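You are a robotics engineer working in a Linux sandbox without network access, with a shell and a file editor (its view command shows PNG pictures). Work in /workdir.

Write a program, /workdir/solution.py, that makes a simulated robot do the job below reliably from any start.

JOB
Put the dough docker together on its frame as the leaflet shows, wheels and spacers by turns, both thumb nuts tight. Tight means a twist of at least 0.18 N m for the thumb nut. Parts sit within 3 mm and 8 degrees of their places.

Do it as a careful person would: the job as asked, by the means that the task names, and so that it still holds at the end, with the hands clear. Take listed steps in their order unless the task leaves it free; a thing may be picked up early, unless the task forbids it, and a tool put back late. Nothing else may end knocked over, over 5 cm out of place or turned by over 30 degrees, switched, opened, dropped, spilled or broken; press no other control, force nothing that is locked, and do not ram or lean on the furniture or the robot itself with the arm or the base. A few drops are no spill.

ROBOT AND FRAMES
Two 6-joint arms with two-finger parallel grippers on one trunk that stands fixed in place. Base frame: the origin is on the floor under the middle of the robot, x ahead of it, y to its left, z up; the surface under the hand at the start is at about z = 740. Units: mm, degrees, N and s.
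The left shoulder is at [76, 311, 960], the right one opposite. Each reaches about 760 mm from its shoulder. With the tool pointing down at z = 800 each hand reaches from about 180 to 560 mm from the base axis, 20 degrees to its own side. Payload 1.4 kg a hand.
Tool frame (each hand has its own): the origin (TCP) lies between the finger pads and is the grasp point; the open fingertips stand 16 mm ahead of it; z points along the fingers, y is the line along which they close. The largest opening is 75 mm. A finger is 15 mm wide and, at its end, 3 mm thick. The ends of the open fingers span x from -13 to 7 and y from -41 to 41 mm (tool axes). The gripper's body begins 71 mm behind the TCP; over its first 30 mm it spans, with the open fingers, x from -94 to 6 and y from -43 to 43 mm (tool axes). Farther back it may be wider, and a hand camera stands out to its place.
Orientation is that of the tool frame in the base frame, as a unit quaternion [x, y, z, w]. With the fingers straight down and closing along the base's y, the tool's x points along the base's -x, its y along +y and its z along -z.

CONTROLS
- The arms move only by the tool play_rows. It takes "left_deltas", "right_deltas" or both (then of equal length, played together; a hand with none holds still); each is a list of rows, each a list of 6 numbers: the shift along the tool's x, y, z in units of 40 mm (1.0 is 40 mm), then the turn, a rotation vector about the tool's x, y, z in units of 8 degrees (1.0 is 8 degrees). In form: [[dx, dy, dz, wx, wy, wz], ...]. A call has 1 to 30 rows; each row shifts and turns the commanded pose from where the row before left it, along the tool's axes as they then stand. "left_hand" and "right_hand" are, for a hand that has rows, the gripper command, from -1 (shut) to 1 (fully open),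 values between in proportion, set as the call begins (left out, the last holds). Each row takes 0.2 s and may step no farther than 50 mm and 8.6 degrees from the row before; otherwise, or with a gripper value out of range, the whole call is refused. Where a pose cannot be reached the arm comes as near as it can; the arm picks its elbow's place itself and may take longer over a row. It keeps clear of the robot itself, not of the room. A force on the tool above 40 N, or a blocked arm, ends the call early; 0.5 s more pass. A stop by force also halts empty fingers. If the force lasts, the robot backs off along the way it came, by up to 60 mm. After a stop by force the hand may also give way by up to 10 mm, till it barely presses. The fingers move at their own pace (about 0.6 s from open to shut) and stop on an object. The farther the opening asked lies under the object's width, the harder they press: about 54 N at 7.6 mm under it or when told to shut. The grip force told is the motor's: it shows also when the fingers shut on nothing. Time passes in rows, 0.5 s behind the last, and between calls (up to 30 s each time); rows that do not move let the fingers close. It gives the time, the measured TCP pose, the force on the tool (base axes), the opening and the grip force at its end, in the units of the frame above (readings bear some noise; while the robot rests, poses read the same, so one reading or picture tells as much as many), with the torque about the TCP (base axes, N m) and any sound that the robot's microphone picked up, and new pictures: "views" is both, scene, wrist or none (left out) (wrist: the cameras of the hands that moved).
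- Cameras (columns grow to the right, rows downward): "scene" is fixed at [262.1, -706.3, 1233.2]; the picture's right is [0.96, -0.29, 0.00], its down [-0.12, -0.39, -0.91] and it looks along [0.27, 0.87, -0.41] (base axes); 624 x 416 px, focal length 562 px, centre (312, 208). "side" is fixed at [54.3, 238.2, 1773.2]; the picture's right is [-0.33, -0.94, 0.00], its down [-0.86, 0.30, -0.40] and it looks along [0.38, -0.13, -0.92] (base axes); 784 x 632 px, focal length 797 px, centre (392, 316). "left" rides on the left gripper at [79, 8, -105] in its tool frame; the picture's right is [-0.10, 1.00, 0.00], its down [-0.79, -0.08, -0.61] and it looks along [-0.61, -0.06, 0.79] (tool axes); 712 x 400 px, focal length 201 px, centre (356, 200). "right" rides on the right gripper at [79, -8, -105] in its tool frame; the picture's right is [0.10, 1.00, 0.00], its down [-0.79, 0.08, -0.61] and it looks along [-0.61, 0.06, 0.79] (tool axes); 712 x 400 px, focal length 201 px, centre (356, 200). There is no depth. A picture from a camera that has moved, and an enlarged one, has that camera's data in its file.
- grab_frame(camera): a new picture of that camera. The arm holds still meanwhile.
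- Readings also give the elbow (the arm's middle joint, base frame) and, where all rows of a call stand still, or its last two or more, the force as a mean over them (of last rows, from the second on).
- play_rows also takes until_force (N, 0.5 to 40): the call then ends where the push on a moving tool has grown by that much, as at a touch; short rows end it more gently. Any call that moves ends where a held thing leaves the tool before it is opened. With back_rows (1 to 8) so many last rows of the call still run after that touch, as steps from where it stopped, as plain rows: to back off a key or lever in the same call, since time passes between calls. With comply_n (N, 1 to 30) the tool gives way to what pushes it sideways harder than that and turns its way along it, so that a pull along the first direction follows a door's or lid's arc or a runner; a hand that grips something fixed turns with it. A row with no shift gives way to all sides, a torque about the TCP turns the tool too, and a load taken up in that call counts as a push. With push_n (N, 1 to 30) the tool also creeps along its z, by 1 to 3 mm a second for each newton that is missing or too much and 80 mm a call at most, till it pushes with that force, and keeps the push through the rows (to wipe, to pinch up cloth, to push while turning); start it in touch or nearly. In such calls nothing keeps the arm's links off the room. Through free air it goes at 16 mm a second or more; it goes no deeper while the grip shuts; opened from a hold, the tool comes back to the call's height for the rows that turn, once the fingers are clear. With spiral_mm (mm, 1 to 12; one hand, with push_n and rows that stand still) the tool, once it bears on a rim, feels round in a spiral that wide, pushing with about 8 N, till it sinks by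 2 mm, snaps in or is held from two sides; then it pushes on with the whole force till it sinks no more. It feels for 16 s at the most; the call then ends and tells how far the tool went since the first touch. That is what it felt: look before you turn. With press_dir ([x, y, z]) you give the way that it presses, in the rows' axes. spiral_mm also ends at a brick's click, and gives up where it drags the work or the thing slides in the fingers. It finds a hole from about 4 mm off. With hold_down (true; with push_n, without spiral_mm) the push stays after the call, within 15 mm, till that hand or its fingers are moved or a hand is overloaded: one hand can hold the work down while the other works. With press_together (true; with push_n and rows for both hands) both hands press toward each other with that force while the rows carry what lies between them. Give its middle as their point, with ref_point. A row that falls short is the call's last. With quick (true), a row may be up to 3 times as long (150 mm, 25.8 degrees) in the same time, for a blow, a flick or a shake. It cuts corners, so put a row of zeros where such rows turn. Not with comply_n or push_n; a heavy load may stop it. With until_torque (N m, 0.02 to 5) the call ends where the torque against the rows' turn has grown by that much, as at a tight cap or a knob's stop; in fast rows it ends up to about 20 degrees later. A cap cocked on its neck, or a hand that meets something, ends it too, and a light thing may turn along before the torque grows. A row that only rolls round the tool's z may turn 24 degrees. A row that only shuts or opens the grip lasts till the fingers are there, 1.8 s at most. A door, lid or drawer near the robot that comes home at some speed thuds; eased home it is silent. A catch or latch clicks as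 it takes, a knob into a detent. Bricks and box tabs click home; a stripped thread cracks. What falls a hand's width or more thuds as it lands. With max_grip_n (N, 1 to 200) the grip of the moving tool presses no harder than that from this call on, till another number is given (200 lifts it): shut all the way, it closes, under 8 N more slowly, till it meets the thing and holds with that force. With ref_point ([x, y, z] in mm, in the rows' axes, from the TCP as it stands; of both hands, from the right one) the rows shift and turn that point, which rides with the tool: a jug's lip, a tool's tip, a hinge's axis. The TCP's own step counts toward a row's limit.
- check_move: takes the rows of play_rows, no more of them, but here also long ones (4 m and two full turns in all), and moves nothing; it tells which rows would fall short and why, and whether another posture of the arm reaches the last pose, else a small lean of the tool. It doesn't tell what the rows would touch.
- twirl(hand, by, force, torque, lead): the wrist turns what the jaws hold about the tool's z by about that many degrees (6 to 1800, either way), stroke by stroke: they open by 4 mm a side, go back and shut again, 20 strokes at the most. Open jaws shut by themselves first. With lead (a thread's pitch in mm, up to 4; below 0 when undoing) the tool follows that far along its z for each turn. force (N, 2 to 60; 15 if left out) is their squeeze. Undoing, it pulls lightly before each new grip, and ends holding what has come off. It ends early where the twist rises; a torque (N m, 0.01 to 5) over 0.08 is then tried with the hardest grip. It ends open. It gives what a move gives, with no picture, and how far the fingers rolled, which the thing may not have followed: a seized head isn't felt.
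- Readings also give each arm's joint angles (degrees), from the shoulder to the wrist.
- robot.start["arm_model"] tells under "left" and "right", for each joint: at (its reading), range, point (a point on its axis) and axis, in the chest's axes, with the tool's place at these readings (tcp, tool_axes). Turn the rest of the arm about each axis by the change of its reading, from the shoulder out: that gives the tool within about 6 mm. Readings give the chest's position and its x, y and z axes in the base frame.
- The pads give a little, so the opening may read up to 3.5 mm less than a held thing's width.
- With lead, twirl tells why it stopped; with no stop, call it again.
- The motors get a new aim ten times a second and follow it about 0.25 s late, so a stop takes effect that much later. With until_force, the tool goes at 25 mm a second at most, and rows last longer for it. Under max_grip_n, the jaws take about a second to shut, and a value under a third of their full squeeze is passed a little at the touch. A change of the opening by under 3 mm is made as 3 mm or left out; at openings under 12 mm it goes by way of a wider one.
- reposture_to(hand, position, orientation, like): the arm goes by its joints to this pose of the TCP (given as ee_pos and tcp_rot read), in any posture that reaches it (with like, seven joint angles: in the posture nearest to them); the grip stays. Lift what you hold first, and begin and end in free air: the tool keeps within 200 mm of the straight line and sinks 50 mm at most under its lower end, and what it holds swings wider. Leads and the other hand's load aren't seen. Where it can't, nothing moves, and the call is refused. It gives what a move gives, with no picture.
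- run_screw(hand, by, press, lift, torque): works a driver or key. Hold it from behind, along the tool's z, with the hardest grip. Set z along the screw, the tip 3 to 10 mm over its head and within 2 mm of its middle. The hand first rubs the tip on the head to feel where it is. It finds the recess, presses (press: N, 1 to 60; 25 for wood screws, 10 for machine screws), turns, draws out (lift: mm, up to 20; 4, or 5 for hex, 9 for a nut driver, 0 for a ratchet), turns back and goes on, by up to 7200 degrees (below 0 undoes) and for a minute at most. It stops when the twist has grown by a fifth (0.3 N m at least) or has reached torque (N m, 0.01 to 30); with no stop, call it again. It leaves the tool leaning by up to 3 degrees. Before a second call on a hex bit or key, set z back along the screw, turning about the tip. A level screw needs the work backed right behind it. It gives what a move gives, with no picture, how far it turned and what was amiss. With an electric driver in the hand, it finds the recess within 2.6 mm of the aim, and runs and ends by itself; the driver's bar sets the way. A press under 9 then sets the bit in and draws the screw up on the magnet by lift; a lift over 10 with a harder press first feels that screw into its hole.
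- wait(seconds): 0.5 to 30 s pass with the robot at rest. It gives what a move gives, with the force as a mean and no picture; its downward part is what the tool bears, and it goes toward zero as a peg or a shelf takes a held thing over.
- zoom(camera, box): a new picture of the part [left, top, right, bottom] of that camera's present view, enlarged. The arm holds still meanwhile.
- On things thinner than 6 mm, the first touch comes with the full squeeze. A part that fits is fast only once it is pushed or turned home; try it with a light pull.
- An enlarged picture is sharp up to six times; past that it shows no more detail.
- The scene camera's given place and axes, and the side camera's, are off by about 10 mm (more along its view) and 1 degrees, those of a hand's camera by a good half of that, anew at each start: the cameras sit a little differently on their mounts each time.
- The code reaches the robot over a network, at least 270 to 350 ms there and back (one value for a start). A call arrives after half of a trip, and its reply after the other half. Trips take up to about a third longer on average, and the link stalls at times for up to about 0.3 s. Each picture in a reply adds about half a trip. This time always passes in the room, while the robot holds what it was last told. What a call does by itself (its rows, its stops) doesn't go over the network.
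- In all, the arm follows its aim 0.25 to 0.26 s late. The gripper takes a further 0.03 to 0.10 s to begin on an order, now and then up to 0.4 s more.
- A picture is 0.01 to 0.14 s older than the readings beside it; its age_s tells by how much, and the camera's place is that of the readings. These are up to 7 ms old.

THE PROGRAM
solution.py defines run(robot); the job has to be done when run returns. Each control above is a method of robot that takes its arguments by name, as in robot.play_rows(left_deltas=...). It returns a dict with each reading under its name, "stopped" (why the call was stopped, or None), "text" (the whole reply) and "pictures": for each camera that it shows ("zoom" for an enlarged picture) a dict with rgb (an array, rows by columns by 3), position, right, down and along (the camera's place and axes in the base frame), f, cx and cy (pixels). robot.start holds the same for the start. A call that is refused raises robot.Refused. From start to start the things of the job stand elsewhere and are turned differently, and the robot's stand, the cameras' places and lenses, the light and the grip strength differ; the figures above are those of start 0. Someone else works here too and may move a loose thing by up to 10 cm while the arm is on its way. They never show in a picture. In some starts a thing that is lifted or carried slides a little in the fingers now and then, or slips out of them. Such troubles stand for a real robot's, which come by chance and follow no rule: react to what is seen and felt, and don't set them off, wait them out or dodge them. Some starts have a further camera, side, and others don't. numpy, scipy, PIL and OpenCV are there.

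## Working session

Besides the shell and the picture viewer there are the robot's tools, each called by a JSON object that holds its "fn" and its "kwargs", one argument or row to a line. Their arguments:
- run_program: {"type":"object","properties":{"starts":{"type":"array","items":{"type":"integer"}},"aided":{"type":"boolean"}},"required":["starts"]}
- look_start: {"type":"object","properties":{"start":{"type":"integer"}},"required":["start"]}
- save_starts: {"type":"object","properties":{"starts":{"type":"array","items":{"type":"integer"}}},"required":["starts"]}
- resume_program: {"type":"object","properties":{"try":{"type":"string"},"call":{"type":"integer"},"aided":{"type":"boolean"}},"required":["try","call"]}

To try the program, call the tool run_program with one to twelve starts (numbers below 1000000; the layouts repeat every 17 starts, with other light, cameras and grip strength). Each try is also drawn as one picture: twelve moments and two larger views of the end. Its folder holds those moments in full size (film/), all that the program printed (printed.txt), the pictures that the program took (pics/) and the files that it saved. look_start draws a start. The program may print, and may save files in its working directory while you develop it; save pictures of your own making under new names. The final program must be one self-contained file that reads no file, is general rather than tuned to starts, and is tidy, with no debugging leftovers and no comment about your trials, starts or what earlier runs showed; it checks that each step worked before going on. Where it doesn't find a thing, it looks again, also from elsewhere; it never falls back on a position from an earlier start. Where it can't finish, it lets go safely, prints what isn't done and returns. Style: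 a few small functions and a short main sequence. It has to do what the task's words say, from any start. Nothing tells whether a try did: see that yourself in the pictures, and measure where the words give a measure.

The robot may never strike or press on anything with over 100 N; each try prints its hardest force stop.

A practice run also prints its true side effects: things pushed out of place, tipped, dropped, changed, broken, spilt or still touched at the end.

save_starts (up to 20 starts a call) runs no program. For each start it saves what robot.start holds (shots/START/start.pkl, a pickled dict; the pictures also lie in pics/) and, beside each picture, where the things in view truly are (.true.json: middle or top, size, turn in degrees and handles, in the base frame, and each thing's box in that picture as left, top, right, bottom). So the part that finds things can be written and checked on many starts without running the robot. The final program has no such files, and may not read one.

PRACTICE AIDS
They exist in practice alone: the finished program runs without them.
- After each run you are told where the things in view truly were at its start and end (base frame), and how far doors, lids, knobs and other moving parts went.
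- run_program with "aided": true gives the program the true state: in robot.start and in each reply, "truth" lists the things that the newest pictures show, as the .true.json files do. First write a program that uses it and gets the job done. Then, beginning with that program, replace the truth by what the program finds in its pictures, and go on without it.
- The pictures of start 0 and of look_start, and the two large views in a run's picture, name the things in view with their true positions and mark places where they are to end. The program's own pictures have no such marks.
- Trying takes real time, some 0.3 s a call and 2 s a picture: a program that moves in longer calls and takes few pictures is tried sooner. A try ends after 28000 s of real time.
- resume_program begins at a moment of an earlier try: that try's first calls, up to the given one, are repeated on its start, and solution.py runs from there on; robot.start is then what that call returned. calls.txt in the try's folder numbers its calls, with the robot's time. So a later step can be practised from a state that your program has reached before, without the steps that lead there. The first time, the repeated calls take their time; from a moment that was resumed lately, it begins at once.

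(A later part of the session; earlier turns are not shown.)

```bash
cd /workdir && cat src/c_models.py src/d_arm.py src/e_calib.py src/dev.py
```

```text
# ---------------------------------------------------------------- outlines of the things, as seen from an eye

def nest_outline(eye):
    rows = []
    for s in (-1, 1):
        x, tone = (40.3 * s, LIGHT) if s * eye[0] > 40 else (39.4 * s, WOOD)
        rows.append(line([x, -70, 0], [x, 70, 0], s * X, tone))
        y, tone = (71.0 * s, LIGHT) if s * eye[1] > 71 else (70.8 * s, WOOD)
        rows.append(line([-39, y, 0], [39, y, 0], s * Y, tone))
        rows.append(line([13.3 * s, -39, 0], [13.3 * s, 39, 0], s * X, STEEL))
        rows.append(line([-13, 39.9 * s, 0], [13, 39.9 * s, 0], s * Y, STEEL))
    return np.vstack(rows + [post_outline(eye), flanks([0, ROD_Y, 4], [0, ROD_Y, 92], 3.98, eye, ANY)])


def post_outline(eye):
    edges = box([-4, POST_Y - 4, 2], [4, POST_Y + 4, 86], eye, ANY)
    return edges[abs(edges[:, 5]) > 0.9]


def stud_outline(eye, y):
    foot = circle([0, y, STUD_TOP - 12.4], 3.98, ANY, 32)
    return np.vstack([circle([0, y, STUD_TOP], 3, ANY, 24), flanks([0, y, 97], [0, y, 105], 3.98, eye, ANY, 0.8),
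                      foot[(unit(eye - foot[:, :3]) * foot[:, 6:9]).sum(1) > 0.2]])


def finger_outline(opening):
    rows = []
    for s in (-1, 1):
        def place(x, thickness, z):
            return x, s * (opening / 2 + thickness), z
        rows += [line(place(5.06, 0.8, 13.6), place(5.06, 2.2, 13.6), X + Z, DARK, 0.3),
                 line(place(5.0, 3.49, 10), place(5.29, 7.62, -13.7), s * Y, DARK, 1.5),
                 line(place(5.29, 7.62, -13.7), place(5.6, 16.34, -35), s * Y, DARK, 1.5),
                 line(place(-7.86, 0, 13.17), place(-40.66, 1.47, -25), -s * Y, DARK, 2)]
    return np.vstack(rows)


def bore(centre, radius, half, eye, tone):
    """The mouth of a hole on the face that is turned to the eye, if there is one."""
    return circle(centre + np.sign(eye[2]) * half * Z, radius, tone, 32)[:32 * (abs(eye[2]) > half + 8)]


def wheel_outline(eye):
    spikes = []
    for out in rot(np.outer(range(10), 36 * DEG * Z)) @ X:
        view = unit(25.83 * out - eye)
        side = unit(np.cross(view, out))
        end = np.cross(side, view)
        tip = 25.83 * out + 1.68 * end
        spikes += [flanks(18.5 * out, 25.83 * out, (3.15, 1.68), eye, LIGHT, 1.4),
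                   line(tip - 0.3 * side, tip + 0.3 * side, end, LIGHT)]
    hub = drum(17, 6, eye, LIGHT, ANY, 90)
    return np.vstack([clear_of(Solid((17, 6)), np.vstack(spikes), eye), hub[hub[:, 2] * eye[2] > 0],
                      bore(0, 4.41, 6, eye, DARK)])


def spacer_outline(eye):
    return np.vstack([drum(9.44, 6, eye, GREEN, ANY, 64), flanks(-5.5 * Z, 5.5 * Z, 9.44, eye, GREEN, 0.9),
                      bore(0, 4.43, 6, eye, DARK)])


def nut_outline(eye):
    lobes = 12.3 - 0.69 * np.maximum(0, np.cos(np.arange(96) * 30 * DEG) + 0.29)
    boss = drum(8.76, 9.1, eye, WOOD)
    boss = boss[boss[:, 2] < 0]
    return np.vstack([rounded(drum(lobes, 3.67, eye, DARK, n=96), 1.8, eye),
                      flanks(-4.5 * Z, 4.5 * Z, 13.9, eye, DARK, 1.2),
                      clear_of(Solid((14.1, 5.5)), boss, eye) if eye[2] > -5.5 else boss,
                      bore(0, 4.23, 5.47 if eye[2] > 0 else 9.1, eye, ANY)])


def plate_outline(eye):
    half = np.array([12.7, 38.7, 2.3])
    return np.vstack([box(-half, half, eye, ANY, ANY, 1.7)] + [bore(y * Y, 4.8, 2.37, eye, ANY) for y in (-26, 26)])


def handle_outline(eye):
    """The tube lies along z, the grip along x."""
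    half, along = np.array([6.52, 6.52, 42.5]), pose(rot(90 * DEG * Y))
    tube = rounded(box(-half, half, eye, GREEN, step=2.3), 2.6, eye)
    own = at(inv(along), eye)
    end = drum(6.1, 113.4, own, GREEN, n=32)
    grip = np.vstack([flanks(17.9 * Z, 34.1 * Z, (7.75, 11.3), own, GREEN, 2.3),
                      flanks(34.1 * Z, 113.4 * Z, 11.3, own, GREEN, 2.3), rounded(end[end[:, 2] > 0], 5.2, own)])
    mouth = [line(R @ [4.5, -4, 0], R @ [4.5, 4, 0], R @ X, DARK, 1.6) for R in rot(np.outer(range(4), 90 * DEG * Z))]
    mouth = moved(np.vstack(mouth), pose(p=np.sign(eye[2]) * 45.1 * Z))[:20 * (abs(eye[2]) > 70)]
    return np.vstack([clear_of(Solid((11.3, 48), along @ pose(p=60 * Z)), tube, eye),
                      clear_of(Solid(half + 1), moved(grip, along), eye), mouth])


# ---------------------------------------------------------------- an arm

JOINTS = [0, 1, 3, 4, 5, 6]
ELBOW_LEAST = 24 * DEG      # the arm is all but straight there
FRICTION = np.array([0.12, 0.28, 0.1, 0.05, 0.14, 0.19]) * DEG      # how far each joint trails its aim


def in_plane(v, out):
    """Vectors in an arm's upright plane, as complex numbers: height + outwards * i."""
    return v[..., 2] + 1j * (v * out).sum(-1)


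class Arm:
    """One arm with its camera. Poses are true ones: the readings corrected by the calibration."""

    def __init__(self, robot, side):
        self.robot, self.side = robot, side
        start, model = robot.start, robot.start['arm_model'][side]
        chest = pose(np.array(start['chest axes']).T, start['chest position'])
        self.zero = np.array(model['at'])[JOINTS] * DEG
        self.limits = np.array(model['range'])[JOINTS].T * DEG
        self.limits[0, 2] = ELBOW_LEAST
        self.points = apply(chest, np.array(model['point'])[JOINTS])
        self.axes = unit(np.array(model['axis'])[JOINTS] @ chest[:3, :3].T)
        self.home = chest @ pose(Rotation.from_matrix(np.array(model['tool_axes']).T).as_matrix(), model['tcp'])
        self.base, self.out = self.points[0] * [1, 1, 0], np.cross(self.axes[1], Z)
        wrist = self.points[4] + (self.points[5] - self.points[4]) @ self.axes[4] * self.axes[4]
        bends = in_plane(np.vstack([self.points[1:4], wrist]) - self.base, self.out)
        self.wrist, self.shoulder, self.links = at(inv(self.home), wrist), bends[0], np.diff(bends)
        self.offsets, self.lead, self.sag = np.zeros((3, 6))
        self.take(start)
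        self.target = self.aim = self.angles(self.read_pose)
        self.lens = Picture(start['pictures'][side])
        self.mount = self.nominal_mount = inv(self.read_pose) @ self.lens.read_pose

    def take(self, reply):
        self.read_pose = pose(Rotation.from_quat(reply[self.side + '_tcp_rot']).as_matrix(),
                              reply[self.side + '_ee_pos'])
        self.opening, self.reply = reply[self.side + '_grip_width'], reply

    # kinematics

    def forward(self, q):
        """The tool's pose at these joint angles."""
        T, turns = np.eye(4), rot((q - self.zero)[..., None] * self.axes)
        for k, point in enumerate(self.points):
            T = T @ pose(turns[..., k, :, :], point - turns[..., k, :, :] @ point)
        return T @ self.home

    def angles(self, goal):
        """The joint angles for tool poses; the arm is stretched out where they are too far away."""
        wrist = at(goal, self.wrist) - self.base
        out = unit(wrist * [1, 1, 0])
        way = np.exp(1j * np.angle(in_plane(goal[..., :3, 2], out)))
        upper, fore, last = abs(self.links)
        span = in_plane(wrist, out) - last * way - self.shoulder
        cos = (upper ** 2 + abs(span) ** 2 - fore ** 2) / (2 * upper * abs(span))
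        elbow = upper * span / abs(span) * np.exp(-1j * np.arccos(np.clip(cos, -1, 1)))
        pitches = np.angle(np.stack([elbow, span - elbow, way], -1) / self.links)
        swivel = (bearing(out) - bearing(self.out))[..., None] * self.axes[0, 2]
        arm = rot(swivel * self.axes[0]) @ rot(pitches[..., 2:] * self.axes[1])
        rest = np.swapaxes(arm, -1, -2) @ goal[..., :3, :3] @ self.home[:3, :3].T
        yaw = angle_about(self.axes[4], self.axes[5], rest @ self.axes[5])
        roll = angle_about(self.axes[5], self.axes[4] @ rest, self.axes[4])
        turns = np.concatenate([swivel, np.diff(pitches, prepend=0), np.stack([yaw, roll], -1)], -1)
        middle = self.limits.mean(0)
        return middle + wrap(self.zero + turns - middle)

    def room(self, goal):
        """How far the joints stay from their limits at these true poses; below zero is out of reach."""
        q = self.angles(goal) - self.offsets
        return np.minimum(q - self.limits[0], self.limits[1] - q).min(-1)

    def azimuth(self, point):
        return bearing(point - self.base)

    @property
    def pose(self):
        return self.forward(self.angles(self.read_pose) + self.offsets)

    @property
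    def goal(self):
        return self.forward(self.target + self.offsets)

    @property
    def miss(self):
        return (self.pose - self.goal)[:3, 3]

    # motion

    def command(self, rows, opening=None, **options):
        if opening is not None:
            options[self.side + '_hand'] = float(np.clip(opening / 37.5 - 1, -1, 1))
        self.take(self.robot.play_rows(**{self.side + '_deltas': np.round(rows, 6).tolist()}, **options))
        if self.reply['stopped']:
            self.target = self.aim = self.angles(self.read_pose)
        return not self.reply['stopped']

    def play(self, path, free=True, **options):
        """Goes through these true poses, a row each, aiming off for friction and sag; tells whether all ran.

        After a free move, what it fell short by is taken into the sag.
        """
        for first in range(0, len(path), 30):
            aims = [self.aim]
            for q in self.angles(np.asarray(path[first:first + 30])) - self.offsets:
                self.lead = np.clip(self.lead + 3 * (q - self.target), -FRICTION, FRICTION)
                self.target, self.aim = q, q + self.lead + self.sag
                aims.append(self.aim)
            aims = self.forward(np.array(aims))
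            if not self.command(twist(inv(aims[:-1]) @ aims[1:]) / np.repeat([40, 8 * DEG], 3), **options):
                return False
        if free:
            gain = np.clip(0.25 * norm(self.miss), 0.35, 0.8)
            self.sag += gain * np.clip(self.target - self.angles(self.read_pose), -0.7 * DEG, 0.7 * DEG)
        return True

    def move(self, *goals, mm=30, deg=6, **options):
        """Goes straight through the goals, in rows of about that size."""
        path = [self.goal]
        for goal in goals:
            path += list(between(path[-1], goal, mm, deg))
        return self.play(path[1:], **options)

    def settle(self, within=1.0, tries=4):
        """Makes up for what is left of the way."""
        for _ in range(tries):
            if norm(self.miss) > within:
                self.move(self.goal)

    def swing(self, goal, **options):
        """Goes to the goal along a straight line of the joint angles."""
        a, b = self.target + self.offsets, self.angles(goal)
        marks = self.forward(np.linspace(a, b, int(2 + abs(b - a).max() / (15 * DEG))))
        return self.move(*marks[1:], mm=38, deg=7, **options)

    def grip(self, opening, rows=3, **options):
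        self.command(np.zeros((rows, 6)), opening, **options)

    # seeing

    @property
    def camera(self):
        return self.pose @ self.mount

    def look(self, points=None):
        """A picture, enlarged on these points, with the camera's true pose; it waits for the arm to rest."""
        box = np.r_[0, 0, self.lens.size]
        if points is not None:
            pixels = np.clip(self.lens.project(apply(inv(self.camera), points)), 0, self.lens.size)
            size = self.lens.size * np.clip((np.ptp(pixels, axis=0) / self.lens.size).max(), 1 / 6, 1)
            corner = np.clip((pixels.min(0) + pixels.max(0) - size) / 2, 0, self.lens.size - size)
            box = np.r_[corner, corner + size]
        for _ in range(4):
            picture = Picture(self.robot.zoom(camera=self.side, box=box.tolist())['pictures']['zoom'])
            before, self.read_pose = self.read_pose, picture.read_pose @ inv(self.nominal_mount)
            if norm(before[:3, 3] - self.read_pose[:3, 3]) < 1:
                break
        picture.joints, picture.pose = self.angles(self.read_pose), self.camera
        return picture


def corners(T, half):
    return apply(T, (np.array(list(np.ndindex(2, 2, 2))) * 2 - 1) * np.asarray(half, float))


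# ---------------------------------------------------------------- calibration

# Views of the nest: towards it and sideways (mm), height above it, heading and tilt (degrees).
CALIBRATION_VIEWS = [(-130, 0, 200, 0, 20), (-140, 90, 150, -35, 22), (-150, 0, 80, 0, 18), (-190, 0, 130, 0, 42),
                     (-140, -90, 150, 35, 22), (-80, -40, 170, 0, 24), (-130, 40, 120, 10, 35)]


def sight_nest(arm, nest, doubt):
    """A picture with the nest's pose in it, or None; doubt is how far off it may look (radians)."""
    picture = arm.look(corners(shifted(nest, 10 * Z), np.array([45, 75, 25]) + 150 * doubt))
    T = slide(nest_outline, picture, inv(picture.pose) @ nest, picture.f * doubt)
    for reaches in ((20, 14, 9, 5), (9, 5, 3, 3)):
        T, share, information = fit(nest_outline, picture, T, [30, 30, 30, 0.2, 0.2, 0.2], reaches)
    return (arm, picture, T, information) if share > 0.6 else None


def sight_fingers(arm):
    """The camera's mount, from the outline of the open fingers."""
    picture = arm.look(corners(pose(p=arm.pose[:3, 3] - 8 * arm.pose[:3, 2]), 0) + np.array(
        [[s * 58, t * 30] for s in (-1, 1) for t in (-1, 1)] * 2) @ arm.camera[:3, :2].T)
    outline = finger_outline(arm.opening)
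    T = slide(lambda eye: outline, picture, inv(arm.nominal_mount), 0.08 * picture.f)
    T = pose(inv(arm.nominal_mount)[:3, :3], T[:3, 3])
    T, share, _ = fit(lambda eye: outline, picture, T, [8, 8, 8, 0.008, 0.008, 0.008], (20, 14, 9, 5, 3, 3))
    return T if share > 0.6 else None


def adjust(arms, nest, sightings, fingers):
    """Finds the joint offsets, the cameras' mounts and the nest's place that agree best with all views."""
    slack = np.diag(np.repeat([0.7, 0.15 * DEG], 3) ** 2)
    scales = [np.linalg.cholesky(inv(inv(information) + slack)).T for *_, information in sightings]

    def unpack(x):
        place = shifted(nest @ pose(rot(x[2] * Z)), [x[0], x[1], 0])
        return place, {arm: (part[:6], arm.nominal_mount @ untwist(part[6:]))
                       for arm, part in zip(arms, x[3:].reshape(-1, 12))}

    def misfit(x):
        place, own = unpack(x)
        views = [scale @ twist(inv(arm.forward(picture.joints + own[arm][0]) @ own[arm][1] @ T) @ place)
                 for (arm, picture, T, _), scale in zip(sightings, scales)]
        tips = [twist(inv(T) @ inv(own[arm][1])) / np.repeat([0.15, 0.01], 3) for arm, T in fingers]
        return np.concatenate(views + tips + [x / spread])

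    spread = np.r_[50, 50, 0.1, np.tile(np.repeat([0.02, 0.04, 5, 0.01], [1, 5, 3, 3]), len(arms))]
    result = least_squares(misfit, 0 * spread, x_scale=spread, loss='soft_l1', f_scale=2, max_nfev=15)
    place, own = unpack(result.x)
    for arm in arms:
        arm.offsets, arm.mount = own[arm]
    DBG('calib', result.x[:3], [np.degrees(a.offsets) for a in arms], 'rms', result.fun[:6 * len(sightings)].std())
    return place


def calibrate(arms, nest):
    """Looks at the nest from several sides with each arm; returns its exact place."""
    sightings, fingers = [], []
    for arm in arms:
        azimuth = arm.azimuth(nest[:3, 3])
        own = []
        for ahead, aside, up, heading, tilt in CALIBRATION_VIEWS:
            spot = nest[:3, 3] + rot(azimuth * Z) @ [ahead, aside, up]
            arm.swing(pointing(spot, azimuth + heading * DEG, tilt * DEG), opening=75)
            if arm not in dict(fingers) and (T := sight_fingers(arm)) is not None:
                fingers.append((arm, T))
            if sighting := sight_nest(arm, nest, 0.05 if own else 0.17):
                own.append(sighting)
                if len(own) == 1:
                    nest = adjust(arms, nest, sightings + own, fingers)
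        if len(own) < 4 or arm not in dict(fingers):
            raise Trouble(f'the {arm.side} arm could not be calibrated')
        sightings += own
        nest = adjust(arms, nest, sightings, fingers)
        park(arm)
    return nest


def park(arm):
    azimuth = np.sign(arm.base[1]) * 12 * DEG
    arm.swing(pointing(arm.base + rot(azimuth * Z) @ [230, 0, 990], azimuth, 10 * DEG))


import pickle,time
from PIL import Image
np.set_printoptions(precision=2,suppress=True,linewidth=200)
def DBG(*a):
    with open('log.txt','a') as f: print(*[('%.2f'%x if isinstance(x,(float,np.floating)) else x) for x in a],file=f)
def truth(robot,word,reply=None):
    return [t for t in (reply or robot.start)['truth'] if word in t['name']]
def fixed_zoom(robot,cam,c,half,name=None):
    p=Picture(robot.start['pictures'][cam]);u=p.project(apply(inv(p.read_pose),corners(pose(p=c),half)))
    size=p.size*np.clip((np.ptp(u,axis=0)/p.size).max(),1/6,1);k=np.clip((u.min(0)+u.max(0)-size)/2,0,p.size-size)
    r=robot.zoom(camera=cam,box=np.r_[k,k+size].tolist())
    if name:Image.fromarray(r['pictures']['zoom']['rgb']).save(name+'.png')
    return r
def draw(pic,T,model,scale=1,im=None,col=(255,0,255)):
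    if im is None: im=cv2.resize(pic.rgb.astype(np.uint8),None,fx=scale,fy=scale,interpolation=cv2.INTER_CUBIC)
    u,n=contour(pic,T,model(inv(T)[:3,3]))
    for p in u[pic.inside(u)]:cv2.circle(im,tuple(np.round(((p+.5)*scale-.5)*16).astype(int)),10,col,-1,cv2.LINE_AA,4)
    return im
def save(pic,name): Image.fromarray(pic if isinstance(pic,np.ndarray) else pic.rgb.astype(np.uint8)).save(name+'.png')
def keep(pic): 
    d=dict(pic.__dict__);d['rgb']=pic.rgb.astype(np.uint8);return d
def revive(d):
    p=Picture.__new__(Picture);p.__dict__.update(d);p.rgb=d['rgb'].astype(np.float32);return p
def dump_state(arms,nest,name='state.pkl'):
    pickle.dump(dict(nest=nest,arms={a.side:{k:(keep(v) if k=='lens' else v) for k,v in a.__dict__.items() if k not in('robot','reply')} for a in arms}),open(name,'wb'))
```

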